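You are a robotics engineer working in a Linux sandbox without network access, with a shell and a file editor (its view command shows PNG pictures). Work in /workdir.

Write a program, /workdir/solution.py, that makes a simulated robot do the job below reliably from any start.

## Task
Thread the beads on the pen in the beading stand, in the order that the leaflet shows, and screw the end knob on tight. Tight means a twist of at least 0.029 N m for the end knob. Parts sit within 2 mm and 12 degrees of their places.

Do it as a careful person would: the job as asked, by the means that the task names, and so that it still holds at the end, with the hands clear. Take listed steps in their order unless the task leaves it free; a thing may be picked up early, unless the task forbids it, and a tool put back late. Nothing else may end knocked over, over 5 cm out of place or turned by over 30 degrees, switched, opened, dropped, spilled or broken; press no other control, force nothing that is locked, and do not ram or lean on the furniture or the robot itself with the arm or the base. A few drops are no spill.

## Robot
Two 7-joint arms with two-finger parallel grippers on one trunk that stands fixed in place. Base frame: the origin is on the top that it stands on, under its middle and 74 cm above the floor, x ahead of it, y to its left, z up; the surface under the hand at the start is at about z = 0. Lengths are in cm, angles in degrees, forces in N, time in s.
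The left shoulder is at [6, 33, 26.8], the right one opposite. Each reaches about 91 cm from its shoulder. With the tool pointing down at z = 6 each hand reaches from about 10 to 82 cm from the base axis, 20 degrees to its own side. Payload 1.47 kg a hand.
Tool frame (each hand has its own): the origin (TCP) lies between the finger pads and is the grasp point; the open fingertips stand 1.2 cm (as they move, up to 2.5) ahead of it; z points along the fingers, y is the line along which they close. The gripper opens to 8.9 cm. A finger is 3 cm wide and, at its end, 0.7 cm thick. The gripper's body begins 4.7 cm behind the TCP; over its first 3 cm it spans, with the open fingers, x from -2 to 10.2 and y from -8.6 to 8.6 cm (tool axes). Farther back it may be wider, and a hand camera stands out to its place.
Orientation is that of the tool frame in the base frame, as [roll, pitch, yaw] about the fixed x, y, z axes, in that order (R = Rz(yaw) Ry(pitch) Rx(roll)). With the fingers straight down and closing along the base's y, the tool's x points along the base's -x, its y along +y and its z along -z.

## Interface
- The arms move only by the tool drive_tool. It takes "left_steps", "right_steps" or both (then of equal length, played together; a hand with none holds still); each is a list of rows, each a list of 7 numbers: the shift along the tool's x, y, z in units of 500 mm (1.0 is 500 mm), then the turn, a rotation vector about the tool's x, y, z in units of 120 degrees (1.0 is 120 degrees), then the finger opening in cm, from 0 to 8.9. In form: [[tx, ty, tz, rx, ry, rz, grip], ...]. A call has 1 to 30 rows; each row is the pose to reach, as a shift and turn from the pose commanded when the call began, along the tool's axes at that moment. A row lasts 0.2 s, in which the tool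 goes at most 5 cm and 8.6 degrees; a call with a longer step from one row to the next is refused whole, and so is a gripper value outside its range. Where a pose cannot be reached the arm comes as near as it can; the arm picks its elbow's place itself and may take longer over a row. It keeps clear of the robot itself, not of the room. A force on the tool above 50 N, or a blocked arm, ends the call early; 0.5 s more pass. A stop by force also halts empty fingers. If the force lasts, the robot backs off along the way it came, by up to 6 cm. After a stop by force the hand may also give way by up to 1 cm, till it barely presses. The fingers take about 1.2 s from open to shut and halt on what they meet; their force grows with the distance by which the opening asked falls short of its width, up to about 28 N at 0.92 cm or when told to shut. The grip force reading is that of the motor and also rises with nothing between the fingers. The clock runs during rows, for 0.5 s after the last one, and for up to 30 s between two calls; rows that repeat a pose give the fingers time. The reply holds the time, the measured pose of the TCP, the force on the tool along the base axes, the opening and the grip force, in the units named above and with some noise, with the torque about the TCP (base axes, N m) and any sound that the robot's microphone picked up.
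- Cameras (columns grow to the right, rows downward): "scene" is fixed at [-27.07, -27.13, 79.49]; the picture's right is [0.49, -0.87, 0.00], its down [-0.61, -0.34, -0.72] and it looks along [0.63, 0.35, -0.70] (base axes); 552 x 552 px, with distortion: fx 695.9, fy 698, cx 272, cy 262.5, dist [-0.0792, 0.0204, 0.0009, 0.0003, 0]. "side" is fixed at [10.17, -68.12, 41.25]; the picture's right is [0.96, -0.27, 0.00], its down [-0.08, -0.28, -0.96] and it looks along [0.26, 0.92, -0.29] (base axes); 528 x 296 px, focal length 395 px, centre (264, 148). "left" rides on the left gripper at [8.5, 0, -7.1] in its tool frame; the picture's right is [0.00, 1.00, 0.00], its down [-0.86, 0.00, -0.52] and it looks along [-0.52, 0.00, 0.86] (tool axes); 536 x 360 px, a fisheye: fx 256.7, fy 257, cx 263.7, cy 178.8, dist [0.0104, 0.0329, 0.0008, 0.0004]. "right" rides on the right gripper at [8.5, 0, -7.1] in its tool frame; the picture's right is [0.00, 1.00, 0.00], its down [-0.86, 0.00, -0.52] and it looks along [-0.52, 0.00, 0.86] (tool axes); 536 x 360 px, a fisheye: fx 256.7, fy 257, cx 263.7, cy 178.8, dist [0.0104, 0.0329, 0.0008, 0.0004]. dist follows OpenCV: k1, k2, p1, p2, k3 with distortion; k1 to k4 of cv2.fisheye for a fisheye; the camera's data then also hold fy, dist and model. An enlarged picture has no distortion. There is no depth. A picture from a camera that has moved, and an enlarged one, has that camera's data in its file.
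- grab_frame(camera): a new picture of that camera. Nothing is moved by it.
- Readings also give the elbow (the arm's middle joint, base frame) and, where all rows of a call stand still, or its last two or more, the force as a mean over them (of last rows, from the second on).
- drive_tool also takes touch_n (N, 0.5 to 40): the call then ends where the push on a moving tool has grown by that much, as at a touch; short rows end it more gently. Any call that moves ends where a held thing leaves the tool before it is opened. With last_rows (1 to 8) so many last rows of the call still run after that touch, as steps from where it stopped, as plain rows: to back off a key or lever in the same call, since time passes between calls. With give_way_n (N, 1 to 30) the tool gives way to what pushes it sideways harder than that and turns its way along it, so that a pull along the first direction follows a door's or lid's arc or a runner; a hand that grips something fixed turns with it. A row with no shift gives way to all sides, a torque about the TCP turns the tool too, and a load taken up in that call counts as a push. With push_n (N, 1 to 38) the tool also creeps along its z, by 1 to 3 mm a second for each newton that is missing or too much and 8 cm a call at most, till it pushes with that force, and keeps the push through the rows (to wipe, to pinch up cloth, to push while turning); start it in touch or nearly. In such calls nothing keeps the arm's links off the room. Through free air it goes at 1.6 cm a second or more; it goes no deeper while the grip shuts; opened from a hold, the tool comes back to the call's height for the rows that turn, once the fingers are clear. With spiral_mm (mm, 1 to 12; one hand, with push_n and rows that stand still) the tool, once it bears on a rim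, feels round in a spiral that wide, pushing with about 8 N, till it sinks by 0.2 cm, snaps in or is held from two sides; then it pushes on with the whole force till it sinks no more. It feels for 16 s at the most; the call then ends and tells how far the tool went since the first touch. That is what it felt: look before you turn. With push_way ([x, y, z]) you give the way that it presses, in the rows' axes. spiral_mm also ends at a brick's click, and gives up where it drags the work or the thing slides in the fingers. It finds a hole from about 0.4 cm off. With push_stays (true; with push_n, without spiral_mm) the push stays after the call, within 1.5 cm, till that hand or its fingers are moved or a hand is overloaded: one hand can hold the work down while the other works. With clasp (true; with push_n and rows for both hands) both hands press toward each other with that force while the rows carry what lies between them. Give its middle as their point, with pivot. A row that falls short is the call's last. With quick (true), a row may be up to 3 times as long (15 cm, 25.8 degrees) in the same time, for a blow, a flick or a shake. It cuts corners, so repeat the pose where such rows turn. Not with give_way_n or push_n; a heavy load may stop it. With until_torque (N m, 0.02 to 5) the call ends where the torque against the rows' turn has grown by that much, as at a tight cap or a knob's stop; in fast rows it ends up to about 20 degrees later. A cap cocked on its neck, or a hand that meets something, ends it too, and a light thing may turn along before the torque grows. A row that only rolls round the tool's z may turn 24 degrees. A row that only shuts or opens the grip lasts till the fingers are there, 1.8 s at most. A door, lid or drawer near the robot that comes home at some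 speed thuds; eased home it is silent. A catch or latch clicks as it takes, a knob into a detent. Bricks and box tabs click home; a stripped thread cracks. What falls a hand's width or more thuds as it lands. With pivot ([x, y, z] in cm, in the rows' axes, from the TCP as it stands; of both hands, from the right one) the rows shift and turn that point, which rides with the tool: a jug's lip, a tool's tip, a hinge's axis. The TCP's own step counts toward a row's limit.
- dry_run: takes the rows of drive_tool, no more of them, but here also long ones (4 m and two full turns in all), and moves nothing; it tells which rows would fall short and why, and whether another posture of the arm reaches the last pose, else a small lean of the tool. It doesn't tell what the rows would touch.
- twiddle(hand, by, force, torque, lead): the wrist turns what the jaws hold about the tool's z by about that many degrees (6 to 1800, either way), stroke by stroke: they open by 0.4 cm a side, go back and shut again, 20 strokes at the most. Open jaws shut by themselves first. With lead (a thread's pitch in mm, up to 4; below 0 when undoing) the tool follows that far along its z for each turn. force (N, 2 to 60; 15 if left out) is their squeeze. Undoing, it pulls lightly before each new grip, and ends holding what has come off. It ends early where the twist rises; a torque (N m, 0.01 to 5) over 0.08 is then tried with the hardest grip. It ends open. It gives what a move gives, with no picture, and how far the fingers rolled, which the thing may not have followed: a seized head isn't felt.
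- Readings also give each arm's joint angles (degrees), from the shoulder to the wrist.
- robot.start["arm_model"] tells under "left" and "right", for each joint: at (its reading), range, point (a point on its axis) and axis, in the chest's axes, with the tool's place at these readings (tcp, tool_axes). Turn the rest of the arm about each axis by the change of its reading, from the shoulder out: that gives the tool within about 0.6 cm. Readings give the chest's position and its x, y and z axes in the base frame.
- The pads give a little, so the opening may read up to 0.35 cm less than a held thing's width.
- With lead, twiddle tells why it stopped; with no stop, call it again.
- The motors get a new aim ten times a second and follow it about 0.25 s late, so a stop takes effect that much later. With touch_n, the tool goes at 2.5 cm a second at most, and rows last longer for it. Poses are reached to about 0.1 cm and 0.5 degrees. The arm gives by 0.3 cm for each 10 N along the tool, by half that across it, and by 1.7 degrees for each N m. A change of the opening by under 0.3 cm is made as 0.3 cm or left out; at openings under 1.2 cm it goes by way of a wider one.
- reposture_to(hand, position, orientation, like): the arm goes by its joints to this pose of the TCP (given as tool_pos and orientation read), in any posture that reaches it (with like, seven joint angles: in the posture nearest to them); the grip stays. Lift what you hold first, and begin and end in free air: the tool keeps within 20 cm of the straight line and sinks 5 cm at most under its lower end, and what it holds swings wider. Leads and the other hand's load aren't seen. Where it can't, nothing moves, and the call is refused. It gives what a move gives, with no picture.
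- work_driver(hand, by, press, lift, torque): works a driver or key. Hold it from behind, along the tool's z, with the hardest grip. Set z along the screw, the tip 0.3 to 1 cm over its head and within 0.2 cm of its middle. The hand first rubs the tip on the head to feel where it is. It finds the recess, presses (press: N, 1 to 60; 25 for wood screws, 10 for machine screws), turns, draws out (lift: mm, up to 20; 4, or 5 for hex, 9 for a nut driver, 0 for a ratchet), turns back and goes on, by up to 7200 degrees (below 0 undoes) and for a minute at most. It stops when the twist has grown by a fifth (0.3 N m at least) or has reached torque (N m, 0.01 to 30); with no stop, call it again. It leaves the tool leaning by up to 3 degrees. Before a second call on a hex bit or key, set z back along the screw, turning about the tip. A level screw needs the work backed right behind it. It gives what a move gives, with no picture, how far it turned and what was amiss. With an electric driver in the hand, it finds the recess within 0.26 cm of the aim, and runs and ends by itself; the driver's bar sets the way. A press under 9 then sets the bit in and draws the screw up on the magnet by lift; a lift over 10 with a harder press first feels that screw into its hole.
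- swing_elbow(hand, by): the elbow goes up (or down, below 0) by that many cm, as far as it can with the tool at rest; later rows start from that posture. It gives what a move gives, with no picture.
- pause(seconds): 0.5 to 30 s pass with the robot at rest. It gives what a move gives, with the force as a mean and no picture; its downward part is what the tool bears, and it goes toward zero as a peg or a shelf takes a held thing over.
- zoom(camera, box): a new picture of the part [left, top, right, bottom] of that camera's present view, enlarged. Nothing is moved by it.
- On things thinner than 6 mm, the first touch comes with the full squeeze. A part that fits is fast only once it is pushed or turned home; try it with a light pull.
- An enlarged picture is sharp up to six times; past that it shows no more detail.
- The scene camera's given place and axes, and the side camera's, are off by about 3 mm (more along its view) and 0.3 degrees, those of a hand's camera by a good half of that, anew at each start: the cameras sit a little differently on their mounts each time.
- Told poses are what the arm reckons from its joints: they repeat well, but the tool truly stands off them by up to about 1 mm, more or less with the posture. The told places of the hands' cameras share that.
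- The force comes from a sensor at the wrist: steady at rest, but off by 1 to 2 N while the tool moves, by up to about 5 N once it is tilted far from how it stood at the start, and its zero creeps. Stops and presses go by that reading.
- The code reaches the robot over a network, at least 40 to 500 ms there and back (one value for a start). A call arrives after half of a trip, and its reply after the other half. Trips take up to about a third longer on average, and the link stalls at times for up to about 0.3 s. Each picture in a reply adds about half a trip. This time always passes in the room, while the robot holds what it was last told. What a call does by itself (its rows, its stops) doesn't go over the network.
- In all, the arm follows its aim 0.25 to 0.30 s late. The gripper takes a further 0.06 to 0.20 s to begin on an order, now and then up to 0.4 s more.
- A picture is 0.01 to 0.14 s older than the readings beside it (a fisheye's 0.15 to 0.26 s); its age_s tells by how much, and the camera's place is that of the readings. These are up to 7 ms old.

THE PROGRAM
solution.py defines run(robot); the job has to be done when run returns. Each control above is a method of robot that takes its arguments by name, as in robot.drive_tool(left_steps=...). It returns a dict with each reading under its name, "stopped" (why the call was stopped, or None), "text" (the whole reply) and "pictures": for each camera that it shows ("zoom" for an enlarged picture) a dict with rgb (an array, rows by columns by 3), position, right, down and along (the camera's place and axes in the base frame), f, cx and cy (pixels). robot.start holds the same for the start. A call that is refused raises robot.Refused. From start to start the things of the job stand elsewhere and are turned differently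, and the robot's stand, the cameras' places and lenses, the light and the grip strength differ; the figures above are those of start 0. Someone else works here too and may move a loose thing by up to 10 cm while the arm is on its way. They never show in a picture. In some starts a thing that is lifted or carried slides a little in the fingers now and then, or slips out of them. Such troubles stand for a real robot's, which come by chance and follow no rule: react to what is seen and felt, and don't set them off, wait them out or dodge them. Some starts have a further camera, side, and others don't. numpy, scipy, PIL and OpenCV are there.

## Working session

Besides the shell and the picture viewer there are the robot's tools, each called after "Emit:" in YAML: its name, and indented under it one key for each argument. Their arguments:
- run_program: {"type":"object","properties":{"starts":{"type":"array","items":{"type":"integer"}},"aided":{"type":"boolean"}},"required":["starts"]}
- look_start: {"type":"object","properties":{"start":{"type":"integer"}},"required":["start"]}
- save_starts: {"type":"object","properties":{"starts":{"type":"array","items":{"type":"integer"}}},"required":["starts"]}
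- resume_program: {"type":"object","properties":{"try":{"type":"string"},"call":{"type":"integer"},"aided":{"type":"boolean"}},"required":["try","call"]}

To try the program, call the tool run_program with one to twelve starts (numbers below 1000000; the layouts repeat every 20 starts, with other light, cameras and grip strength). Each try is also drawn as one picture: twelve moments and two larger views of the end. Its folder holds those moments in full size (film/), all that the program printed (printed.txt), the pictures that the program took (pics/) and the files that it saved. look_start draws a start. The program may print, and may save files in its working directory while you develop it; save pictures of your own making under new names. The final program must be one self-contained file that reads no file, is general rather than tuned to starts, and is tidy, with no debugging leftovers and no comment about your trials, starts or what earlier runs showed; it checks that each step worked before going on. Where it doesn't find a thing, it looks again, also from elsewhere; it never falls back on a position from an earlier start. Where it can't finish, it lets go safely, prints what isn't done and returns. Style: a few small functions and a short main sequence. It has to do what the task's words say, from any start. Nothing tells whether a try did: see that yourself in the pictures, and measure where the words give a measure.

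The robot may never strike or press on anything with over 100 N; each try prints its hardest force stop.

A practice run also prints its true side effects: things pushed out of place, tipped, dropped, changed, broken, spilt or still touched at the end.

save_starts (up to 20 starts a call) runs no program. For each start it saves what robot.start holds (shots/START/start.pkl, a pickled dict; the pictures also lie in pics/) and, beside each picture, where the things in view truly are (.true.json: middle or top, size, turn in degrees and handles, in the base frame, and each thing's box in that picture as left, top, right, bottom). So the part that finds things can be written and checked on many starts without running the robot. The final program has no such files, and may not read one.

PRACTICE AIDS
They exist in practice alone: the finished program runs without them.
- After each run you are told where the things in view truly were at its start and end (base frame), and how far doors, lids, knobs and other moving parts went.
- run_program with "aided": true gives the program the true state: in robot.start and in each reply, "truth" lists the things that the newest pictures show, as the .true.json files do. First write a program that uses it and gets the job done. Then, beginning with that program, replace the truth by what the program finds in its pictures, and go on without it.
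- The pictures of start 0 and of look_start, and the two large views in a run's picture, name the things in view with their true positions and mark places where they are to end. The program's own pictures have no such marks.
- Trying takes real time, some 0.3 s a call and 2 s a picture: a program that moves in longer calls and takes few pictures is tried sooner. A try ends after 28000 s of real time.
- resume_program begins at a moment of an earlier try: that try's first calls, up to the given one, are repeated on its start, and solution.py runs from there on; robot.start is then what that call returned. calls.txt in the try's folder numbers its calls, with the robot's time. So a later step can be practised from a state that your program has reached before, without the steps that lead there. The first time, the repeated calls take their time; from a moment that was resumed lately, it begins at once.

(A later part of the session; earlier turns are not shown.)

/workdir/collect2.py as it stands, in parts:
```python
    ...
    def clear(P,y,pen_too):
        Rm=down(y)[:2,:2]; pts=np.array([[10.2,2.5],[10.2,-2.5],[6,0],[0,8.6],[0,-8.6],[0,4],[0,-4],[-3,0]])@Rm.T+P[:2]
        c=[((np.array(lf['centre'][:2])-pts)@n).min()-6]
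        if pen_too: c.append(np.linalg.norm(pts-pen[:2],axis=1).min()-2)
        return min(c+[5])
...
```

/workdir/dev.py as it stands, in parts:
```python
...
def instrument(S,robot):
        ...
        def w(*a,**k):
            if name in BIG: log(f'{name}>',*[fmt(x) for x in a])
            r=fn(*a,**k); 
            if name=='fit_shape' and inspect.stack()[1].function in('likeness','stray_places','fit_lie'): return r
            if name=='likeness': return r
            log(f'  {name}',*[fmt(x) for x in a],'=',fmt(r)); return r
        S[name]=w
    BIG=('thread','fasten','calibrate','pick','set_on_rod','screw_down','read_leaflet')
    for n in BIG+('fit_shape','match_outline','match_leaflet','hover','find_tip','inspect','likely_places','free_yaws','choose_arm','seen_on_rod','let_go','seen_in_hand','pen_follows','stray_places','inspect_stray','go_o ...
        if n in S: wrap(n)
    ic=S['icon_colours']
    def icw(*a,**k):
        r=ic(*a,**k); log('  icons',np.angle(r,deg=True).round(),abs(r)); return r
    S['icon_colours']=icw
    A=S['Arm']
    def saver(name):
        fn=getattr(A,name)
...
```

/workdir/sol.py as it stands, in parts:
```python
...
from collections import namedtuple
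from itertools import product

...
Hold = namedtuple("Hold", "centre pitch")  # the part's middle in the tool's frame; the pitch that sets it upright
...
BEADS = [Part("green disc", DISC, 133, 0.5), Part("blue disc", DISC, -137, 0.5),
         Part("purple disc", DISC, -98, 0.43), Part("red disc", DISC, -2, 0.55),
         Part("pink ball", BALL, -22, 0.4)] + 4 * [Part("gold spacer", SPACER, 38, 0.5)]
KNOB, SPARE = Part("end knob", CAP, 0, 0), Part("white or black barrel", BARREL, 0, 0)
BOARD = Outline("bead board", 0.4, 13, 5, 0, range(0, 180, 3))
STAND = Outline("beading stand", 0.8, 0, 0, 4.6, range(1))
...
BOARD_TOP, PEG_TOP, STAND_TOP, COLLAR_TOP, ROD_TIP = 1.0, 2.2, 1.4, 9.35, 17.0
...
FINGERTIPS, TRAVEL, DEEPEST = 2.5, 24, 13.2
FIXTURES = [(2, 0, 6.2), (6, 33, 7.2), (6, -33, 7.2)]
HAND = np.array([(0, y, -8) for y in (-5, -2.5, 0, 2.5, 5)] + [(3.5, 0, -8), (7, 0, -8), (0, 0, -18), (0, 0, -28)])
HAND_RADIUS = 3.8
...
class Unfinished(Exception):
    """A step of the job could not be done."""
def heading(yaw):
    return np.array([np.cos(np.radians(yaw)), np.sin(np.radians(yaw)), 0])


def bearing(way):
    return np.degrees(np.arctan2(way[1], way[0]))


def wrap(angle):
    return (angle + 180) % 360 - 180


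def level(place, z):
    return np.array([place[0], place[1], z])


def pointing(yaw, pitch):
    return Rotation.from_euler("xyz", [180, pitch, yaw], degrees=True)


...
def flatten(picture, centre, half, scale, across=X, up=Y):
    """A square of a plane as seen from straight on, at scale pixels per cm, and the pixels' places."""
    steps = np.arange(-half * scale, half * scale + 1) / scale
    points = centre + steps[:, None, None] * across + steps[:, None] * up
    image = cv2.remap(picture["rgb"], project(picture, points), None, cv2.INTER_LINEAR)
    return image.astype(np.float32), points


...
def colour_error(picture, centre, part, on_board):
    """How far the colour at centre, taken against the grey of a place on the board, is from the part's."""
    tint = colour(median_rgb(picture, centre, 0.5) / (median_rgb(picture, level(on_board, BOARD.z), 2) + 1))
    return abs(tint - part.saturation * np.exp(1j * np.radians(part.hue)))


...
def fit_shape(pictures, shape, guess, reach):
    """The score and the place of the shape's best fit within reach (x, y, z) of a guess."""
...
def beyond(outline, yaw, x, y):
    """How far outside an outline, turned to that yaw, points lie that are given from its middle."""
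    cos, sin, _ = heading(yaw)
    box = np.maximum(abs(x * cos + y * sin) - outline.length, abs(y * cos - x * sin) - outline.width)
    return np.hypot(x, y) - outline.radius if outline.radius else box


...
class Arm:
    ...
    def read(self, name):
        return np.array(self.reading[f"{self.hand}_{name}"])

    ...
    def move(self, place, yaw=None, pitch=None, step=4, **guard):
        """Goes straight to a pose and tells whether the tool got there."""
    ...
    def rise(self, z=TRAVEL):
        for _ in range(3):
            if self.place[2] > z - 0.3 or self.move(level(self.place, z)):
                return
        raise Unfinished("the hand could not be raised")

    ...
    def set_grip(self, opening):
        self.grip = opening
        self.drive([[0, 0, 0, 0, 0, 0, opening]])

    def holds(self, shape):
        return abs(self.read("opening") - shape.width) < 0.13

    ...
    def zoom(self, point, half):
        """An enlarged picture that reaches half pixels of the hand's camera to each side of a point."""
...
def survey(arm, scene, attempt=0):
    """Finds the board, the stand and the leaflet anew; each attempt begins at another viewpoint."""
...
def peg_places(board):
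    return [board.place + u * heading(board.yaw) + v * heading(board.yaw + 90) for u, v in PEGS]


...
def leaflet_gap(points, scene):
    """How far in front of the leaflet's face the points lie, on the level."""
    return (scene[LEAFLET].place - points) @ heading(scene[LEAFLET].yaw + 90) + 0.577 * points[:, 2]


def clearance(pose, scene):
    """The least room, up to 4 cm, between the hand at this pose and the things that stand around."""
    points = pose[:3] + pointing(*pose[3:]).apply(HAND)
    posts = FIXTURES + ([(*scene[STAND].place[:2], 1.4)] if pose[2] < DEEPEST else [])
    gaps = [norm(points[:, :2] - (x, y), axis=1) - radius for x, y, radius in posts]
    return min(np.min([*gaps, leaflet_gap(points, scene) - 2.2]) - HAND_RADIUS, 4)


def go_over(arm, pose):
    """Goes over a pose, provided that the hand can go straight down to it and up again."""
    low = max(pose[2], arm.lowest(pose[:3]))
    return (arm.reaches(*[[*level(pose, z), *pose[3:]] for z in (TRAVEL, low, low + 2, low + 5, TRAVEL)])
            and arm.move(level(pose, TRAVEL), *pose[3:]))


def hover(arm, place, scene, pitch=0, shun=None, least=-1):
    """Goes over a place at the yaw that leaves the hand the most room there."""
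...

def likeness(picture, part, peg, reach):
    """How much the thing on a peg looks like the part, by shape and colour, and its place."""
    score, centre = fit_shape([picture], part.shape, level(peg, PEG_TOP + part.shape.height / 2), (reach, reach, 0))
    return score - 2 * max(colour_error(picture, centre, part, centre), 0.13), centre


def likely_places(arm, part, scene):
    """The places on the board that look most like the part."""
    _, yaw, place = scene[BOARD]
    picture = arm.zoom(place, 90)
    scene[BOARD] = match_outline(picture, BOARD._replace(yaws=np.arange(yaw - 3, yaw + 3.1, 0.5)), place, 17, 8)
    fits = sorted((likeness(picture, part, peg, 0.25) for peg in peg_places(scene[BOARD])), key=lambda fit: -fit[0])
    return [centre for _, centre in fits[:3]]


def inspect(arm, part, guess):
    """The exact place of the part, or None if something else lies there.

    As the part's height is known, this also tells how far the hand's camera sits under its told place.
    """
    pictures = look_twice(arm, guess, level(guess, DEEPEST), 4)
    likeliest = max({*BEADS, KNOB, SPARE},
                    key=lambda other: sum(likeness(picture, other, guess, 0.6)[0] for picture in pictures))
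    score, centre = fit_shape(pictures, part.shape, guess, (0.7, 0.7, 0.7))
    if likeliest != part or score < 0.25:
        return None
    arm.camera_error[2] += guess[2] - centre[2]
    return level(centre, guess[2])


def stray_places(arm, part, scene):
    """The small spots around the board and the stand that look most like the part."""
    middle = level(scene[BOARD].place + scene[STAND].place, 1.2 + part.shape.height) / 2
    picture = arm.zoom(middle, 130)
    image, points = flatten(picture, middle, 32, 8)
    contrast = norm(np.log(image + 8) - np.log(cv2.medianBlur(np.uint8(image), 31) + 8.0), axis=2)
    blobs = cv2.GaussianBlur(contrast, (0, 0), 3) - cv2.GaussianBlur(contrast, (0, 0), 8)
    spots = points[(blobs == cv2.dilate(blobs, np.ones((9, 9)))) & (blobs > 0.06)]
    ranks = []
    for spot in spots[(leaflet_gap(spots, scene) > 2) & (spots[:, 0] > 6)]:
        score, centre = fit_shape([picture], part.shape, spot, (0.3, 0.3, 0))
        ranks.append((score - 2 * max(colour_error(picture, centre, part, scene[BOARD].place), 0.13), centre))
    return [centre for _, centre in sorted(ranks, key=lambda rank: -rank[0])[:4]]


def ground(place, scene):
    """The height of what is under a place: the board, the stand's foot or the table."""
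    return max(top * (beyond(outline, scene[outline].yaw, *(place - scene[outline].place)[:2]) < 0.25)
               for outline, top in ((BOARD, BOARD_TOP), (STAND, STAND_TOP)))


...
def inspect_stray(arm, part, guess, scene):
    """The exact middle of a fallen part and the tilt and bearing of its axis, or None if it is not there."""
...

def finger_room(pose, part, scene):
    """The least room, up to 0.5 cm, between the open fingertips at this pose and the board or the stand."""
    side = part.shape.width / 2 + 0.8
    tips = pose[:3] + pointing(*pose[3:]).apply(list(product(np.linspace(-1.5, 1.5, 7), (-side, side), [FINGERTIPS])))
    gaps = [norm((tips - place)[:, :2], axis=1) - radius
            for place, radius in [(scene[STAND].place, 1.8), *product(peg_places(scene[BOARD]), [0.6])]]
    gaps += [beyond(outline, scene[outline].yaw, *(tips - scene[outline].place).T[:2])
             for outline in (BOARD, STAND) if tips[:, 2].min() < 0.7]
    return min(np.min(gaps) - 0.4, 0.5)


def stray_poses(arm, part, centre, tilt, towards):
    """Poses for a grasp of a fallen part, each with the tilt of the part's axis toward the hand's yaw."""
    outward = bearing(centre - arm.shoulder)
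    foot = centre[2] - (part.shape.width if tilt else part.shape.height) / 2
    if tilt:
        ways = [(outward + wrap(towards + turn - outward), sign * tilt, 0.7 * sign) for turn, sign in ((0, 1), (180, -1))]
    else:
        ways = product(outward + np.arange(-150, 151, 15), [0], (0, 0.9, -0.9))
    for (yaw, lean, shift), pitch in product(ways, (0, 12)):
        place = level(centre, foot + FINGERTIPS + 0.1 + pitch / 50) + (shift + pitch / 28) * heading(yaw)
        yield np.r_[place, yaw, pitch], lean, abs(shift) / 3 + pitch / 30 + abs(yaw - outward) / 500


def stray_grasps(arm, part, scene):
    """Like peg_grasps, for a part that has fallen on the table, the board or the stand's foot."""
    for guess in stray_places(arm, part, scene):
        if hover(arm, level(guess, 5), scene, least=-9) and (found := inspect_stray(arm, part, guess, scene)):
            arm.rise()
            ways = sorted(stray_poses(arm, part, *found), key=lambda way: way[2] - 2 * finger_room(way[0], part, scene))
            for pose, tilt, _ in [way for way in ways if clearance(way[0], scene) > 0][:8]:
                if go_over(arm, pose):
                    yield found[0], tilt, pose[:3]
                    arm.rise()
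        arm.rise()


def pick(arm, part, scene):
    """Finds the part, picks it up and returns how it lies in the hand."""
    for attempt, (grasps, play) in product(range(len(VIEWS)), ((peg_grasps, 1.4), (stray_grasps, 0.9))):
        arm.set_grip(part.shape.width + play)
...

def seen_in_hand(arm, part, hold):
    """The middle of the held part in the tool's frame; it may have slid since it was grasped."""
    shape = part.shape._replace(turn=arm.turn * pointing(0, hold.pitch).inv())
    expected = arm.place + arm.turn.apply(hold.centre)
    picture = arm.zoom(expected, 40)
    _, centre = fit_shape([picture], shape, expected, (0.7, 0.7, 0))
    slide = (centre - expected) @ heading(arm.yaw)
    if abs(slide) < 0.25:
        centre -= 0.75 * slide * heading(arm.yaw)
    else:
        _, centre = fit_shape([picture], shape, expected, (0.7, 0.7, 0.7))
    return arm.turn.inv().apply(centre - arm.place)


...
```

```bash
cd /workdir; cp sol.py sol_v4.py; python3 - <<'E'
s=open('sol.py').read()
def rep(a,b):
    global s
    assert s.count(a)==1,(s.count(a),a); s=s.replace(a,b)
def between(a,b,new):
    global s
    i=s.index(a); j=s.index(b,i); s=s[:i]+new+s[j:]
between('def clearance(','def go_over(','''def post_gap(points, posts):
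    """How far the points lie from the nearest of some upright posts, each given as (x, y, radius)."""
    return np.min([norm(points[:, :2] - (x, y), axis=1) - radius for x, y, radius in posts], 0)


def clearance(pose, scene):
    """The least room, up to 4 cm, between the hand at this pose and the things that stand around."""
    points = pose[:3] + pointing(*pose[3:]).apply(HAND)
    posts = FIXTURES + ([(*scene[STAND].place[:2], 1.4)] if pose[2] < DEEPEST else [])
    return min(np.min([post_gap(points, posts), leaflet_gap(points, scene) - 2.2]) - HAND_RADIUS, 4)


''')
between('def stray_places(','def ground(','''def stray_places(arm, part, scene):
    """The small spots around the board and the stand, other than the pegs, that look most like the part."""
    middle = level(scene[BOARD].place + scene[STAND].place, 2) / 2
    picture = arm.zoom(middle, 130)
    image, points = flatten(picture, middle, 32, 8)
    contrast = norm(np.log(image + 8) - np.log(cv2.medianBlur(np.uint8(image), 31) + 8.0), axis=2)
    blobs = cv2.GaussianBlur(contrast, (0, 0), 3) - cv2.GaussianBlur(contrast, (0, 0), 8)
    spots = points[(blobs == cv2.dilate(blobs, np.ones((9, 9)))) & (blobs > 0.05) & (points[..., 0] > 4)]
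    pegs = [(*(peg + (peg - picture["position"]) / 30)[:2], 1.3) for peg in peg_places(scene[BOARD])]
    fits = [likeness(picture, part, spot, 0.3, scene[BOARD].place)
            for spot in spots[(post_gap(spots, FIXTURES + pegs) > 0) & (leaflet_gap(spots, scene) > 0.5)]]
    return [centre for _, centre in sorted(fits, key=lambda fit: -fit[0])[:4]]


''')
between('def likeness(','def likely_places(','''def likeness(picture, part, guess, reach, on_board):
    """How much the thing near a guess looks like the upright part, by shape and colour, and its place."""
    score, centre = fit_shape([picture], part.shape, guess, (reach, reach, 0))
    return score - 2 * max(colour_error(picture, centre, part, on_board), 0.13), centre


''')
rep('''    fits = sorted((likeness(picture, part, peg, 0.25) for peg in peg_places(scene[BOARD])), key=lambda fit: -fit[0])
    return [centre for _, centre in fits[:3]]''','''    fits = [likeness(picture, part, level(peg, PEG_TOP + part.shape.height / 2), 0.25, peg)
            for peg in peg_places(scene[BOARD])]
    return [centre for _, centre in sorted(fits, key=lambda fit: -fit[0])[:3]]''')
rep('''    likeliest = max({*BEADS, KNOB, SPARE},
                    key=lambda other: sum(likeness(picture, other, guess, 0.6)[0] for picture in pictures))''',
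'''    likeliest = max({*BEADS, KNOB, SPARE}, key=lambda other: sum(
        likeness(picture, other, level(guess, PEG_TOP + other.shape.height / 2), 0.6, guess)[0] for picture in pictures))''')
between('def finger_room(','def seen_in_hand(','''def finger_room(pose, part, scene):
    """The least room, up to 0.5 cm, between the open fingertips at this pose and the things on the table."""
    side = part.shape.width / 2 + 0.8
    tips = pose[:3] + pointing(*pose[3:]).apply(list(product(np.linspace(-1.5, 1.5, 7), (-side, side), [FINGERTIPS])))
    posts = [(*scene[STAND].place[:2], 1.8)] + [(*peg[:2], 0.6) for peg in peg_places(scene[BOARD])]
    gaps = [beyond(outline, scene[outline].yaw, *(tips - scene[outline].place).T[:2])
            for outline in (BOARD, STAND) if tips[:, 2].min() < 0.7]
    return min(np.min([*gaps, post_gap(tips, posts), leaflet_gap(tips, scene) + 0.5]) - 0.4, 0.5)


def stray_poses(arm, part, centre, tilt, towards, scene):
    """Poses for a grasp of a fallen part, the best first, each with the tilt of its axis toward the hand's yaw.

    That tilt is None where the fingers would not lie along the axis of a part that has toppled.
    """
    outward = bearing(centre - arm.shoulder)
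    ways = list(product(range(-150, 151, 15), [None if tilt else 0], (0, 0.9, -0.9)))
    if tilt:
        ways += [(wrap(towards - outward), tilt, 0.7), (wrap(towards + 180 - outward), -tilt, -0.7)]
    grasps = []
    for (turn, lean, shift), pitch in product(ways, (0, 12, 24)):
        place = level(centre, ground(centre, scene) + FINGERTIPS + 0.1 + pitch / 70)
        pose = np.r_[place + (shift + pitch / 28) * heading(outward + turn), outward + turn, pitch]
        cost = (lean is None) + abs(shift) / 3 + pitch / 30 + abs(turn) / 500 - 2 * finger_room(pose, part, scene)
        if clearance(pose, scene) > 0:
            grasps.append((cost, pose, lean))
    return [grasp[1:] for grasp in sorted(grasps, key=lambda grasp: grasp[0])]


def stray_grasps(arm, part, scene):
    """Like peg_grasps, for a part that has fallen on the table, the board or the stand's foot."""
    for guess in stray_places(arm, part, scene):
        if hover(arm, level(guess, 5), scene, least=-9) and (found := inspect_stray(arm, part, guess, scene)):
            arm.rise()
            within_reach = (grasp for grasp in stray_poses(arm, part, *found, scene)[:30] if go_over(arm, grasp[0]))
            for pose, tilt in islice(within_reach, 2):
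                yield found[0], tilt, pose[:3]
                arm.rise()
        arm.rise()


def grasp(arm, part, place):
    """Goes down to a place, shuts the fingers and lifts the part; tells whether it holds it."""
    opening = arm.grip
    if not (arm.move(place + 3 * Z, touch_n=8) and arm.move(place, step=0.5, touch_n=3)):
        return False
    arm.set_grip(0)
    if not arm.holds(part.shape):
        arm.set_grip(opening)
        return False
    arm.last_grasp = arm.pose
    return True


def let_go(arm):
    """Sets a part that is still held back where it was taken, and lifts the open hand clear."""
    if arm.grip == 0 and arm.read("opening") > 0.5:
        arm.move(level(arm.place, TRAVEL))
        arm.move(level(arm.last_grasp, TRAVEL), *arm.last_grasp[3:])
        arm.move(arm.last_grasp[:3], touch_n=3)
    arm.set_grip(min(arm.read("opening") + 1, 8.9))
    arm.move(level(arm.place, TRAVEL))


def put_aside(arm, scene):
    """Lays the held part down on the table beside the board, where there is most room for another grasp."""
    _, yaw, middle = scene[BOARD]
    height = arm.last_grasp[2] - ground(arm.last_grasp[:3], scene)
    places = np.array([level(middle, height) + u * heading(yaw) + v * heading(yaw + 90)
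                       for u, v in product(range(-12, 13, 3), (-9, 9))])
    posts = FIXTURES + [(*scene[STAND].place[:2], 2), (*arm.shoulder[:2], 12), (*-arm.shoulder[:2], 12)]
    place = places[np.minimum(post_gap(places, posts), leaflet_gap(places, scene)).argmax()]
    if hover(arm, place, scene, arm.pitch):
        arm.last_grasp = np.r_[place, arm.yaw, arm.pitch]
    let_go(arm)


def pick(arm, part, scene):
    """Finds the part, picks it up and returns how it lies in the hand."""
    for attempt, (grasps, play) in product(range(6), ((peg_grasps, 1.4), (stray_grasps, 0.9))):
        arm.set_grip(part.shape.width + play)
        survey(arm, scene, attempt)
        for centre, tilt, place in grasps(arm, part, scene):
            if grasp(arm, part, place):
                centre = arm.turn.inv().apply(centre - arm.place)
                arm.move(arm.place + 2 * Z, step=0.5)
                arm.rise()
                if tilt is not None:
                    return Hold(centre, arm.pitch - tilt)
                put_aside(arm, scene)
                break
    raise Unfinished(f"the {part.name} could not be picked up")


''')
rep('from itertools import product','from itertools import islice, product')
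rep('''        return abs(self.read("opening") - shape.width) < 0.13''','''        return abs(self.read("opening") - shape.width) < 0.13''')
open('sol.py','w').write(s)
E
grep -h -A3 "op 2.[0-9]* j" runs/029_start21[35]/log.txt | grep -o "op [01]\.[0-9]*" | sort | uniq -c; grep -h "op " runs/027*/log.txt | grep -o "op [012]\.[0-9]*" | sort | uniq -c | tr '\n' ' '
```

```text
      4 op 1.2
      6 op 1.23
      2 op 1.29
      6 op 1.32
      5 op 0.0      35 op 1.12      70 op 1.13      10 op 1.15      27 op 1.16       6 op 1.17     108 op 1.2      60 op 1.21     162 op 1.24     195 op 1.25      13 op 1.27       3 op 1.28       8 op 1.29      29 op 1.32       9 op 1.39      43 op 1.4      11 op 1.41      11 op 1.43      27 op 1.44       9 op 1.45      27 op 1.47      27 op 1.48      18 op 1.51      34 op 1.52      15 op 1.87       9 op 1.88       3 op 1.91       9 op 1.92      16 op 1.96       9 op 2.0       2 op 2.3       8 op 2.32      11 op 2.33      81 op 2.35      46 op 2.36      38 op 2.37      47 op 2.38       6 op 2.39      18 op 2.4      10 op 2.44       5 op 2.45       5 op 2.46       5 op 2.52      10 op 2.53      10 op 2.55      25 op 2.59      69 op 2.6      11 op 2.61      81 op 2.64      70 op 2.65      87 op 2.68      75 op 2.69       7 op 2.71       9 op 2.79       9 op 2.81      59 op 2.83      30 op 2.84      39 op 2.85      68 op 2.88      20 op 2.89 
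```

```bash
cd /workdir; python3 - <<'E'
s=open('sol.py').read()
def rep(a,b):
    global s
    assert s.count(a)==1,(s.count(a),a); s=s.replace(a,b)
def between(a,b,new):
    global s
    i=s.index(a); j=s.index(b,i); s=s[:i]+new+s[j:]
between('def grasp(','def let_go(','')
rep(", (*-arm.shoulder[:2], 12)]","]")
rep('''    if hover(arm, place, scene, arm.pitch):
        arm.last_grasp''','''    arm.rise()
    if hover(arm, place, scene, arm.pitch):
        arm.last_grasp''')
between('def pick(','def seen_in_hand(','''def pick(arm, part, scene):
    """Finds the part, picks it up and returns how it lies in the hand."""
    for attempt, (grasps, play) in product(range(6), ((peg_grasps, 1.4), (stray_grasps, 0.9))):
        arm.set_grip(part.shape.width + play)
        survey(arm, scene, attempt)
        for centre, tilt, place in grasps(arm, part, scene):
            if arm.move(place + 3 * Z, touch_n=8) and arm.move(place, step=0.5, touch_n=3):
                arm.set_grip(0)
                arm.last_grasp = arm.pose
                if tilt is not None and arm.holds(part.shape):
                    hold = Hold(arm.turn.inv().apply(centre - arm.place), arm.pitch - tilt)
                    arm.move(arm.place + 2 * Z, step=0.5)
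                    arm.rise()
                    return hold
                if tilt is None and arm.read("opening") > 0.4:
                    put_aside(arm, scene)
                    break
                arm.set_grip(part.shape.width + play)
    raise Unfinished(f"the {part.name} could not be picked up")


''')
rep('if arm.grip == 0 and arm.read("opening") > 0.5:','if arm.grip == 0 and arm.read("opening") > 0.4:')
open('sol.py','w').write(s)
d=open('dev.py').read()
d=d.replace("'lower_on_rod','fit_lie'","'lower_on_rod','fit_lie','put_aside'")
open('dev.py','w').write(d)
E
python3 -c "import sol"; cat last.sh; echo '{"seed":0,"pitch":[35,55],"cheat":false,"parts":[[9,1]]}' > cfg.json; cp shim_stray.py solution.py
```

```text
ls -d /workdir/runs/* | tail -1
```

Emit:
run_program:
  starts: [201,213,214,215,216,218]
  aided: true

```text
start 201: the program ran to its end; ended at 233 s after 135 calls; force stops 0; side effects: none; picture: runs/030_start201/film.png
truly, at the start (base frame, cm): beadable pen middle [18.0, 22.5, 9.2], turned -90.0 degrees; disc bead middle [15.8, -1.3, 2.6], turned 76.0 degrees; spacer bead middle [14.4, 12.0, 2.5], turned 76.0 degrees; disc bead middle [10.3, -4.3, 2.6], turned 76.0 degrees; spacer bead middle [13.4, 8.0, 2.5], turned 76.0 degrees; glitter ball bead middle [17.8, 6.9, 3.1], turned 76.0 degrees; spacer bead middle [12.3, 3.9, 2.5], turned 76.0 degrees; disc bead middle [13.8, -9.5, 2.6], turned 76.0 degrees; spacer bead middle [11.3, -0.2, 2.5], turned 76.0 degrees; disc bead middle [9.3, -8.3, 2.6], turned 76.0 degrees; end knob middle [18.8, 10.9, 2.9], turned 76.0 degrees; beading leaflet middle [42.7, 11.2, 13.3], turned -69.0 degrees; folded purple t-shirt middle [38.0, -28.0, 3.1], turned -89.0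 degrees; folded purple t-shirt middle [39.0, -27.6, 1.0], turned -91.0 degrees; beading stand middle [18.0, 22.5, 2.6], turned -90.0 degrees; barrel bead middle [16.8, 2.8, 2.9], turned 76.0 degrees
truly, at the end (base frame, cm): beadable pen middle [18.0, 22.5, 9.2], turned -90.0 degrees; disc bead middle [15.8, -1.3, 2.6], turned 76.0 degrees; spacer bead middle [14.4, 12.0, 2.5], turned 76.0 degrees; disc bead middle [10.3, -4.3, 2.6], turned 76.0 degrees; spacer bead middle [13.4, 8.0, 2.5], turned 76.0 degrees; glitter ball bead middle [17.8, 6.8, 3.1], turned 76.0 degrees; spacer bead middle [12.4, 3.9, 2.5], turned 76.0 degrees; disc bead middle [13.8, -9.5, 2.6], turned 76.0 degrees; spacer bead middle [11.3, -0.2, 2.5], turned 76.0 degrees; disc bead middle [9.3, -8.3, 2.6], turned 76.0 degrees; end knob middle [18.0, 22.5, 17.4], turned -23.0 degrees; beading stand middle [18.0, 22.5, 2.6], turned -90.0 degrees; barrel bead middle [16.8, 2.8, 2.9], turned 76.0 degrees; beading leaflet middle [42.7, 11.2, 13.3], turned -69.0 degrees; bead board middle [14.1, 1.3, 1.3], turned -104.0 degrees; barrel bead middle [14.8, -5.4, 2.9], turned 76.0 degrees
end knob 0.0 [17.91 22.48 17.  ]

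start 213: the program ran to its end; ended at 898 s after 482 calls; force stops 0; side effects: none; picture: runs/030_start213/film.png
truly, at the start (base frame, cm): beadable pen middle [23.0, 17.5, 9.2], turned -90.0 degrees; disc bead middle [29.7, -5.4, 2.6], turned 89.0 degrees; spacer bead middle [25.4, 7.3, 2.5], turned 89.0 degrees; disc bead middle [25.1, -9.5, 2.6], turned 89.0 degrees; spacer bead middle [25.3, 3.1, 2.5], turned 89.0 degrees; glitter ball bead middle [29.9, 3.0, 3.1], turned 89.0 degrees; spacer bead middle [25.2, -1.1, 2.5], turned 89.0 degrees; disc bead middle [29.6, -13.8, 2.6], turned 89.0 degrees; spacer bead middle [25.1, -5.3, 2.5], turned 89.0 degrees; disc bead middle [25.0, -13.7, 2.6], turned 89.0 degrees; end knob middle [30.0, 7.2, 2.9], turned 89.0 degrees; beading leaflet middle [49.1, 13.5, 13.3], turned -89.0 degrees; barrel bead middle [29.8, -1.2, 2.9], turned 89.0 degrees; beading stand middle [23.0, 17.5, 2.6], turned -90.0 degrees; bead board middle [27.5, -3.2, 1.3], turned -91.0 degrees; barrel bead middle [29.7, -9.6, 2.9], turned 89.0 degrees
truly, at the end (base frame, cm): beadable pen middle [23.0, 17.5, 9.2], turned -90.0 degrees; disc bead middle [29.7, -5.4, 2.6], turned 89.0 degrees; spacer bead middle [25.3, 7.3, 2.5], turned 89.0 degrees; disc bead middle [25.1, -9.5, 2.6], turned 89.0 degrees; spacer bead middle [25.3, 3.1, 2.5], turned 89.0 degrees; glitter ball bead middle [29.9, 3.0, 3.1], turned 89.0 degrees; spacer bead middle [25.2, -1.1, 2.5], turned 89.0 degrees; disc bead middle [29.6, -13.8, 2.6], turned 89.0 degrees; spacer bead middle [25.1, -5.3, 2.5], turned 89.0 degrees; disc bead middle [25.0, -13.7, 2.6], turned 89.0 degrees; end knob middle [28.6, 8.4, 1.7], turned 155.0 degrees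; beading stand middle [23.0, 17.5, 2.6], turned -90.0 degrees; barrel bead middle [29.8, -1.2, 2.9], turned 89.0 degrees; bead board middle [27.5, -3.3, 1.3], turned -91.0 degrees; barrel bead middle [29.7, -9.6, 2.9], turned 89.0 degrees; beading leaflet middle [49.1, 13.5, 13.3], turned -89.0 degrees
FAIL the end knob could not be picked up

start 214: the program ran to its end; ended at 206 s after 121 calls; force stops 0; side effects: none; picture: runs/030_start214/film.png
truly, at the start (base frame, cm): beadable pen middle [23.0, 7.5, 9.2], turned -90.0 degrees; disc bead middle [28.8, -16.2, 2.6], turned 69.0 degrees; spacer bead middle [29.0, -2.8, 2.5], turned 69.0 degrees; disc bead middle [23.1, -18.5, 2.6], turned 69.0 degrees; spacer bead middle [27.5, -6.7, 2.5], turned 69.0 degrees; glitter ball bead middle [31.8, -8.3, 3.1], turned 69.0 degrees; spacer bead middle [26.0, -10.6, 2.5], turned 69.0 degrees; disc bead middle [25.9, -24.0, 2.6], turned 69.0 degrees; spacer bead middle [24.5, -14.6, 2.5], turned 69.0 degrees; disc bead middle [21.6, -22.4, 2.6], turned 69.0 degrees; end knob middle [33.3, -4.4, 2.9], turned 69.0 degrees; folded purple t-shirt middle [43.0, -43.0, 3.1], turned -89.0 degrees; folded purple t-shirt middle [44.0, -42.6, 1.0], turned -91.0 degrees; beading leaflet middle [52.1, -0.2, 13.3], turned -79.0 degrees; barrel bead middle [30.3, -12.2, 2.9], turned 69.0 degrees; barrel bead middle [27.4, -20.1, 2.9], turned 69.0 degrees
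truly, at the end (base frame, cm): beadable pen middle [23.0, 7.5, 9.2], turned -90.0 degrees; disc bead middle [28.7, -16.2, 2.6], turned 70.0 degrees; spacer bead middle [28.8, -2.7, 2.5], turned 57.0 degrees; disc bead middle [23.0, -18.6, 2.6], turned 70.0 degrees; spacer bead middle [27.3, -6.7, 2.5], turned 70.0 degrees; glitter ball bead middle [31.7, -8.3, 3.1], turned 70.0 degrees; spacer bead middle [25.9, -10.7, 2.5], turned 70.0 degrees; disc bead middle [25.8, -24.1, 2.6], turned 70.0 degrees; spacer bead middle [24.4, -14.6, 2.5], turned 70.0 degrees; disc bead middle [21.5, -22.5, 2.6], turned 70.0 degrees; end knob middle [23.6, -4.3, 0.6], turned 95.0 degrees; beading stand middle [23.0, 7.5, 2.6], turned -90.0 degrees; barrel bead middle [30.2, -12.3, 2.9], turned 70.0 degrees; bead board middle [27.3, -13.4, 1.3], turned -110.0 degrees; beading leaflet middle [52.1, -0.2, 13.3], turned -79.0 degrees; barrel bead middle [27.3, -20.1, 2.9], turned 70.0 degrees
end knob 24.0 None

start 215: the program ran to its end; ended at 173 s after 122 calls; force stops 0; side effects: none; picture: runs/030_start215/film.png
truly, at the start (base frame, cm): beadable pen middle [28.0, 12.5, 9.2], turned -90.0 degrees; disc bead middle [24.7, -14.3, 2.6], turned 61.0 degrees; spacer bead middle [26.8, -1.1, 2.5], turned 61.0 degrees; disc bead middle [18.6, -15.7, 2.6], turned 61.0 degrees; spacer bead middle [24.8, -4.8, 2.5], turned 61.0 degrees; glitter ball bead middle [28.8, -7.0, 3.1], turned 61.0 degrees; spacer bead middle [22.7, -8.4, 2.5], turned 61.0 degrees; disc bead middle [20.5, -21.7, 2.6], turned 61.0 degrees; spacer bead middle [20.7, -12.1, 2.5], turned 61.0 degrees; disc bead middle [16.5, -19.4, 2.6], turned 61.0 degrees; end knob middle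 [30.9, -3.4, 2.9], turned 61.0 degrees; folded purple t-shirt middle [48.0, -37.9, 3.1], turned -89.0 degrees; folded purple t-shirt middle [49.0, -37.5, 1.0], turned -91.0 degrees; barrel bead middle [26.7, -10.7, 2.9], turned 61.0 degrees; bead board middle [23.7, -11.4, 1.3], turned -119.0 degrees; barrel bead middle [22.6, -18.0, 2.9], turned 61.0 degrees
truly, at the end (base frame, cm): beadable pen middle [28.0, 12.5, 9.2], turned -90.0 degrees; disc bead middle [24.7, -14.3, 2.6], turned 61.0 degrees; spacer bead middle [26.8, -1.1, 2.5], turned 61.0 degrees; disc bead middle [18.6, -15.7, 2.6], turned 61.0 degrees; spacer bead middle [24.8, -4.8, 2.5], turned 61.0 degrees; glitter ball bead middle [28.8, -7.0, 3.1], turned 61.0 degrees; disc bead middle [20.5, -21.6, 2.6], turned 61.0 degrees; disc bead middle [16.5, -19.4, 2.6], turned 61.0 degrees; end knob middle [28.0, 12.5, 17.4], turned -180.0 degrees; beading stand middle [28.0, 12.5, 2.6], turned -90.0 degrees; barrel bead middle [26.7, -10.7, 2.9], turned 61.0 degrees; beading leaflet middle [56.1, 13.2, 13.3], turned -78.0 degrees; bead board middle [23.7, -11.4, 1.3], turned -119.0 degrees; barrel bead middle [22.6, -18.0, 2.9], turned 61.0 degrees
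end knob 12.0 [27.97 12.48 17.  ]

start 216: the program ran to its end; ended at 274 s after 177 calls; force stops 0; side effects: none; picture: runs/030_start216/film.png
truly, at the start (base frame, cm): beadable pen middle [18.0, 7.5, 9.2], turned -90.0 degrees; disc bead middle [24.8, -14.2, 2.6], turned 92.0 degrees; spacer bead middle [19.8, -1.8, 2.5], turned 92.0 degrees; disc bead middle [20.4, -18.6, 2.6], turned 92.0 degrees; spacer bead middle [19.9, -6.0, 2.5], turned 92.0 degrees; glitter ball bead middle [24.5, -5.8, 3.1], turned 92.0 degrees; spacer bead middle [20.1, -10.2, 2.5], turned 92.0 degrees; disc bead middle [25.1, -22.6, 2.6], turned 92.0 degrees; spacer bead middle [20.2, -14.4, 2.5], turned 92.0 degrees; disc bead middle [20.5, -22.8, 2.6], turned 92.0 degrees; end knob middle [24.4, -1.6, 2.9], turned 92.0 degrees; beading leaflet middle [44.3, -6.6, 13.3], turned -79.0 degrees; barrel bead middle [24.7, -10.0, 2.9], turned 92.0 degrees; barrel bead middle [25.0, -18.4, 2.9], turned 92.0 degrees; folded purple t-shirt middle [38.0, -43.0, 3.1], turned -89.0 degrees; bead board middle [22.4, -12.2, 1.3], turned -88.0 degrees
truly, at the end (base frame, cm): beadable pen middle [18.0, 7.5, 9.2], turned -90.0 degrees; disc bead middle [24.8, -14.2, 2.6], turned 92.0 degrees; spacer bead middle [19.8, -1.8, 2.5], turned 92.0 degrees; disc bead middle [20.4, -18.6, 2.6], turned 92.0 degrees; glitter ball bead middle [24.5, -5.8, 3.1], turned 92.0 degrees; disc bead middle [25.1, -22.6, 2.6], turned 92.0 degrees; disc bead middle [20.5, -22.8, 2.6], turned 92.0 degrees; end knob middle [18.0, 7.5, 17.4], turned -88.0 degrees; beading stand middle [18.0, 7.5, 2.6], turned -90.0 degrees; barrel bead middle [24.7, -10.0, 2.9], turned 92.0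 degrees; bead board middle [22.4, -12.2, 1.3], turned -88.0 degrees; beading leaflet middle [44.3, -6.6, 13.3], turned -79.0 degrees; barrel bead middle [25.0, -18.4, 2.9], turned 92.0 degrees
end knob 90.0 [17.9   7.52 17.  ]

start 218: the program ran to its end; ended at 327 s after 185 calls; force stops 0; side effects: none; picture: runs/030_start218/film.png
truly, at the start (base frame, cm): beadable pen middle [28.0, 22.5, 9.2], turned -90.0 degrees; disc bead middle [32.4, -0.6, 2.6], turned 70.0 degrees; spacer bead middle [32.4, 12.8, 2.5], turned 70.0 degrees; disc bead middle [26.6, -3.0, 2.6], turned 70.0 degrees; spacer bead middle [31.0, 8.8, 2.5], turned 70.0 degrees; glitter ball bead middle [35.3, 7.2, 3.1], turned 70.0 degrees; spacer bead middle [29.5, 4.9, 2.5], turned 70.0 degrees; disc bead middle [29.5, -8.5, 2.6], turned 70.0 degrees; spacer bead middle [28.1, 0.9, 2.5], turned 70.0 degrees; disc bead middle [25.2, -7.0, 2.6], turned 70.0 degrees; end knob middle [36.7, 11.2, 2.9], turned 70.0 degrees; beading leaflet middle [56.0, 22.4, 13.3], turned -85.0 degrees; beading stand middle [28.0, 22.5, 2.6], turned -90.0 degrees; barrel bead middle [31.0, -4.6, 2.9], turned 70.0 degrees; barrel bead middle [33.8, 3.3, 2.9], turned 70.0 degrees; bead board middle [31.0, 2.1, 1.3], turned -110.0 degrees
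truly, at the end (base frame, cm): beadable pen middle [28.0, 22.5, 9.2], turned -89.0 degrees; disc bead middle [32.4, -0.7, 2.6], turned 70.0 degrees; spacer bead middle [32.4, 12.8, 2.5], turned 70.0 degrees; disc bead middle [26.6, -3.0, 2.6], turned 70.0 degrees; spacer bead middle [31.0, 8.8, 2.5], turned 70.0 degrees; glitter ball bead middle [35.3, 7.2, 3.1], turned 70.0 degrees; spacer bead middle [29.5, 4.9, 2.5], turned 70.0 degrees; disc bead middle [29.5, -8.5, 2.6], turned 70.0 degrees; spacer bead middle [28.1, 0.9, 2.5], turned 70.0 degrees; disc bead middle [25.2, -7.0, 2.6], turned 70.0 degrees; end knob middle [27.9, 22.5, 17.4], turned -169.0 degrees; beading stand middle [28.0, 22.5, 2.6], turned -90.0 degrees; barrel bead middle [33.8, 3.3, 2.9], turned 70.0 degrees; bead board middle [31.0, 2.1, 1.3], turned -110.0 degrees; beading leaflet middle [56.0, 22.4, 13.3], turned -85.0 degrees; barrel bead middle [31.0, -4.6, 2.9], turned 70.0 degrees
end knob 90.0 [27.95 22.5  17.  ]
```

```bash
cd /workdir; echo 213; sed -n '/DROP/,$p' runs/030_start213/log.txt | grep "stray_places \|TRUE\|inspect_stray \|inspect \|STOP\|fit_lie" | cut -c1-200 | head -40; echo; echo 214;  sed -n '/DROP/,$p' runs/030_start214/log.txt | grep -v "pic \|match_" | cut -c1-190 | tail -n 52
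```

```text
213
    pic z/016_inspect ([29.68 -9.69  2.9 ] 45)
    pic z/017_inspect ([29.68 -9.69  2.9 ] 45)
  inspect  end knob [29.68 -9.69  2.9 ] = None
    pic z/018_inspect ([29.83 -1.26  2.9 ] 45)
    pic z/019_inspect ([29.83 -1.26  2.9 ] 45)
  inspect  end knob [29.83 -1.26  2.9 ] = None
    pic z/020_inspect ([29.52  2.84  2.9 ] 45)
    pic z/021_inspect ([29.52  2.84  2.9 ] 45)
  inspect  end knob [29.52  2.84  2.9 ] = None
    pic z/023_stray_places ([25.5   7.17  1.  ] 130)
  stray_places  end knob  = ([11.21 23.81  1.  ] [17.89 20.05  1.  ] [20.4  18.95  1.  ] [ 5.87 15.73  1.  ])
TRUE {'name': 'end knob', 'centre': [28.6, 8.4, 1.7], 'size': [1.3, 1.3, 1.4], 'yaw': 155.0, 'tilt': 0, 'foot_top_z': [1.0, 2.4]} rank []
    pic z/024_inspect_stray ([17.89 20.05  1.  ] 45)
    pic z/025_inspect_stray ([17.89 20.05  1.  ] 45)
  fit_lie ( ) CAP [18.17 19.05  1.89] 0.000 0.400 = (0.171 [18.12 18.95  0.64] 90 250)
  inspect_stray  end knob [17.89 20.05  1.  ]  = None
    pic z/026_inspect_stray ([20.4  18.95  1.  ] 45)
    pic z/027_inspect_stray ([20.4  18.95  1.  ] 45)
  fit_lie ( ) CAP [20.85 18.11  1.7 ] 1.400 0.400 = (0.209 [20.85 18.11  2.1 ] 0 0)
  inspect_stray  end knob [20.4  18.95  1.  ]  = None
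    pic z/028_inspect_stray ([ 5.87 15.73  1.  ] 45)
    pic z/029_inspect_stray ([ 5.87 15.73  1.  ] 45)
  fit_lie ( ) CAP [ 4.98 16.39  1.83] 0.000 0.400 = (0.080 [ 4.7  16.56  0.7 ] 0 0)
  inspect_stray  end knob [ 5.87 15.73  1.  ]  = None
    pic z/032_inspect ([29.84 -9.71  2.9 ] 45)
    pic z/033_inspect ([29.84 -9.71  2.9 ] 45)
  inspect  end knob [29.84 -9.71  2.9 ] = None
    pic z/034_inspect ([29.54 -1.06  2.9 ] 45)
    pic z/035_inspect ([29.54 -1.06  2.9 ] 45)
  inspect  end knob [29.54 -1.06  2.9 ] = None
    pic z/036_inspect ([29.76  3.12  2.9 ] 45)
    pic z/037_inspect ([29.76  3.12  2.9 ] 45)
  inspect  end knob [29.76  3.12  2.9 ] = None
    pic z/039_stray_places ([25.33  7.    1.  ] 130)
  stray_places  end knob  = ([12.58 20.39  1.  ] [38.86 31.19  1.  ] [19.98 15.37  1.  ] [16.34 15.06  1.  ])
TRUE {'name': 'end knob', 'centre': [28.6, 8.4, 1.7], 'size': [1.3, 1.3, 1.4], 'yaw': 155.0, 'tilt': 0, 'foot_top_z': [1.0, 2.4]} rank []
    pic z/040_inspect_stray ([12.58 20.39  1.  ] 45)
    pic z/041_inspect_stray ([12.58 20.39  1.  ] 45)
  fit_lie ( ) CAP [12.29 19.69  0.38] 0.000 0.400 = (0.069 [12.3  19.51  0.7 ] 0 0)
  inspect_stray  end knob [12.58 20.39  1.  ]  = None

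214
    #82 drive l t131.1 [29.61, -12.58, 24.01] [-179.9, -0.1, -62.6] F [-0.6, 0.4, -0.2] Tz 0.0 op 2.75 j [ 51   8  12 106  -2  67   2]  
    #84 drive l t133.0 [31.19, -8.52, 23.96] [179.9, 0.1, -58.7] F [-0.1, 0.2, 0.2] Tz -0.01 op 2.75 j [ 48   3  11 112   0  66   0]  
  go_over  [ 31.2   -8.56   4.5  -58.77   0.  ] = True
  hover  [31.2  -8.56  4.5 ]  = True
    #85 drive l t134.7 [27.77, -10.73, 13.25] [179.9, 0.1, -58.8] F [-0.3, -0.1, -0.3] Tz 0.0 op 2.75 j [ 51  11  13 121  -3  49   7]  
    #87 drive l t136.9 [34.66, -6.41, 13.17] [179.8, 0.1, -58.7] F [-0.3, 0.0, -0.1] Tz -0.01 op 2.75 j [ 44  10  10 121  -2  49  -3]  
    #89 drive l t138.9 [31.14, -8.56, 13.12] [-179.7, -0.2, -58.7] F [-0.4, 0.3, 0.1] Tz -0.01 op 2.75 j [ 47  10  12 122  -3  48   2]  
  fit_shape ( ) CAP [31.2  -8.56  2.9 ] (0.700 0.700 0.700) = (0.256 [31.46 -8.18  3.38])
  inspect  end knob [31.2  -8.56  2.9 ] = None
    #90 drive l t141.2 [31.22, -8.58, 24.03] [179.9, -0.3, -58.7] F [-0.4, 0.1, -0.6] Tz -0.01 op 2.75 j [ 46   3  13 112   0  65   0]  
    #91 drive l t142.5 [31.22, -8.59, 24.08] [179.9, -0.2, -59.2] F [-0.4, 0.2, -0.3] Tz 0.0 op 2.16 j [ 46   3  13 112   0  65   0]  
    #92 drive l t144.6 [39.24, -5.66, 41.01] [-179.8, 0.1, -58.3] F [-0.3, 0.3, -0.4] Tz 0.0 op 2.16 j [41 10 10 75 -2 95 -8]  
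    #93 repos l t146.9 [39.2, -5.69, 41.04] [-179.8, 0.0, 0.2] F [-0.5, 0.1, -0.2] Tz -0.01 op 2.16 j [44 10  6 75 -1 96 50]  
  stray_places  end knob  = ([41.42 -1.03  1.  ] [20.31  8.92  1.  ] [17.92 10.19  1.  ] [5.38 6.19 1.  ])
TRUE {'name': 'end knob', 'centre': [41.5, -1.0, 0.9], 'size': [1.3, 1.3, 1.4], 'yaw': -137.0, 'tilt': 35, 'foot_top_z': [-0.1, 2.0]} rank [0]
    #97 drive l t155.7 [41.44, -1.12, 23.9] [179.9, -0.1, -149.0] F [-0.3, -0.1, 0.1] Tz -0.01 op 2.16 j [  34    4   10  110   -1   66 -104]  
  go_over  [  41.42   -1.03    5.   -148.85    0.  ] = True
  hover  [41.42 -1.03  5.  ]  = True
    #98 drive l t157.2 [38.3, 4.07, 20.51] [-179.5, 0.1, -148.9] F [-0.1, 0.1, -0.3] Tz 0.0 op 2.16 j [  32   -6    9  127    1   58 -108]  
    #100 drive l t159.4 [44.59, -6.11, 20.43] [179.7, 0.0, -148.9] F [-0.2, 0.4, -0.2] Tz 0.0 op 2.16 j [  41   17    5  100   -2   64 -102]  
    #102 drive l t161.6 [41.4, -1.02, 20.5] [-179.9, 0.1, -148.8] F [0.4, 0.1, 0.0] Tz -0.01 op 2.16 j [  39    5    5  115    0   60 -104]  
  fit_shape ( ) CAP [41.42 -1.03  1.  ] (1 1 1) = (0.335 [41.66 -0.9   0.41])
  fit_lie ( ) CAP [41.66 -0.9   0.41] 0.000 0.400 = (0.335 [41.66 -0.9   0.7 ] 0 0)
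  inspect_stray  end knob [41.42 -1.03  1.  ]  = ([41.66 -0.9   0.7 ] 0 0)
    #103 drive l t171.4 [41.42, -1.06, 24.09] [179.9, -0.3, -148.9] F [0.0, 0.4, -0.3] Tz -0.01 op 2.16 j [  39    4    5  110    0   66 -105]  
    #105 drive l t174.0 [39.92, -1.41, 23.92] [-179.8, 24.1, -163.5] F [-0.3, 0.5, -0.3] Tz -0.05 op 2.16 j [ 44  -4  10 123 -27  55 -95]  
  go_over  [  39.97   -1.4     2.94 -163.55   24.  ] = True
    #106 drive l t182.3 [39.98, -1.29, 5.94] [179.8, 24.2, -163.6] F [-0.4, -0.1, 0.0] Tz -0.02 op 2.16 j [ 44  16   8 131 -48  34 -72]  
    #107 drive l t184.6 [39.98, -1.49, 2.95] [-179.7, 24.0, -163.4] F [-0.1, 0.0, 0.0] Tz -0.02 op 2.16 j [ 44  20   6 130 -53  30 -67]  
    #108 drive l t186.3 [39.98, -1.49, 2.99] [-179.8, 23.7, -163.5] F [-1.5, 0.0, -0.3] Tz -0.03 op 1.2 j [ 44  20   6 130 -52  30 -68]  
    #109 drive l t188.4 [40.0, -1.5, 4.97] [179.7, 24.0, -163.6] F [-0.6, 0.4, -0.1] Tz -0.05 op 1.2 j [ 44  17   8 130 -49  33 -71]  
    #110 drive l t190.5 [39.92, -1.45, 24.04] [-179.9, 23.9, -163.5] F [-0.1, 0.4, -0.1] Tz -0.05 op 1.2 j [ 41  -4  13 123 -27  55 -95]  
  pick  end knob  = ([-0.71  0.1   2.81] 24.000)
set_on_rod>  end knob ([-0.71  0.1   2.81] 24.000) 9.350 
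    #112 drive l t195.3 [23.96, 7.21, 23.92] [-179.8, 1.0, -61.8] F [-0.5, 0.2, -0.3] Tz 0.0 op 0.0 j [ 40 -31  13 143   7  69 -13] STOP stopped in row 19 (left hand): the held thing left th
  go_over  [ 23.     7.67  13.2  -56.14   0.  ] = False
    #114 drive l t197.2 [23.04, 7.66, 24.0] [-179.8, 0.1, -71.2] F [-0.1, 0.3, -0.4] Tz 0.0 op 0.0 j [ 43 -34  11 145   6  69 -21]  
  go_over  [ 23.     7.67  13.2  -71.14   0.  ] = True
  hover  [23.    7.67 13.2 ]  = True
    #115 drive l t198.6 [19.18, 6.36, 23.99] [179.8, -0.2, -71.2] F [-0.6, 0.3, -0.3] Tz -0.01 op 0.0 j [ 46 -37  15 146  10  70 -17]  
    #117 drive l t200.9 [26.79, 9.02, 24.06] [-179.9, 0.1, -71.2] F [-0.2, 0.1, -0.6] Tz -0.01 op 0.0 j [ 40 -31   8 143   4  68 -26]  
    #119 drive l t202.9 [22.95, 7.61, 23.98] [-179.8, 0.1, -71.2] F [0.1, 0.3, 0.1] Tz 0.0 op 0.0 j [ 43 -34  12 145   7  69 -21]  
  fit_shape ( ) ROD [23.    7.67 17.  ] (1 1 0.700) = (0.514 [22.93  7.44 16.77])
  fit_shape () ROD [22.93  7.44 16.77] (0.060 0.060 0) = (0.484 [22.93  7.44 16.77])
  fit_shape () ROD [22.93  7.44 16.77] (0.060 0.060 0) = (0.545 [22.93  7.45 16.77])
  find_tip  9.350  = [22.93  7.44 17.  ]
    #120 drive l t205.0 [22.98, 7.61, 23.98] [-179.8, 0.1, -71.2] F [-0.2, 0.2, 0.0] Tz -0.01 op 1.01 j [ 43 -34  12 145   7  69 -21]  
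    #121 drive l t206.3 [22.99, 7.62, 23.97] [179.5, -0.2, -71.2] F [-0.2, 0.2, -0.2] Tz -0.01 op 1.01 j [ 43 -34  11 145   7  69 -22]  
  let_go  = None
  set_on_rod  end knob ([-0.71  0.1   2.81] 24.000) 9.350  = None
PRINT end knob 24.0 None
END calls 121 pics 29 real 220
```

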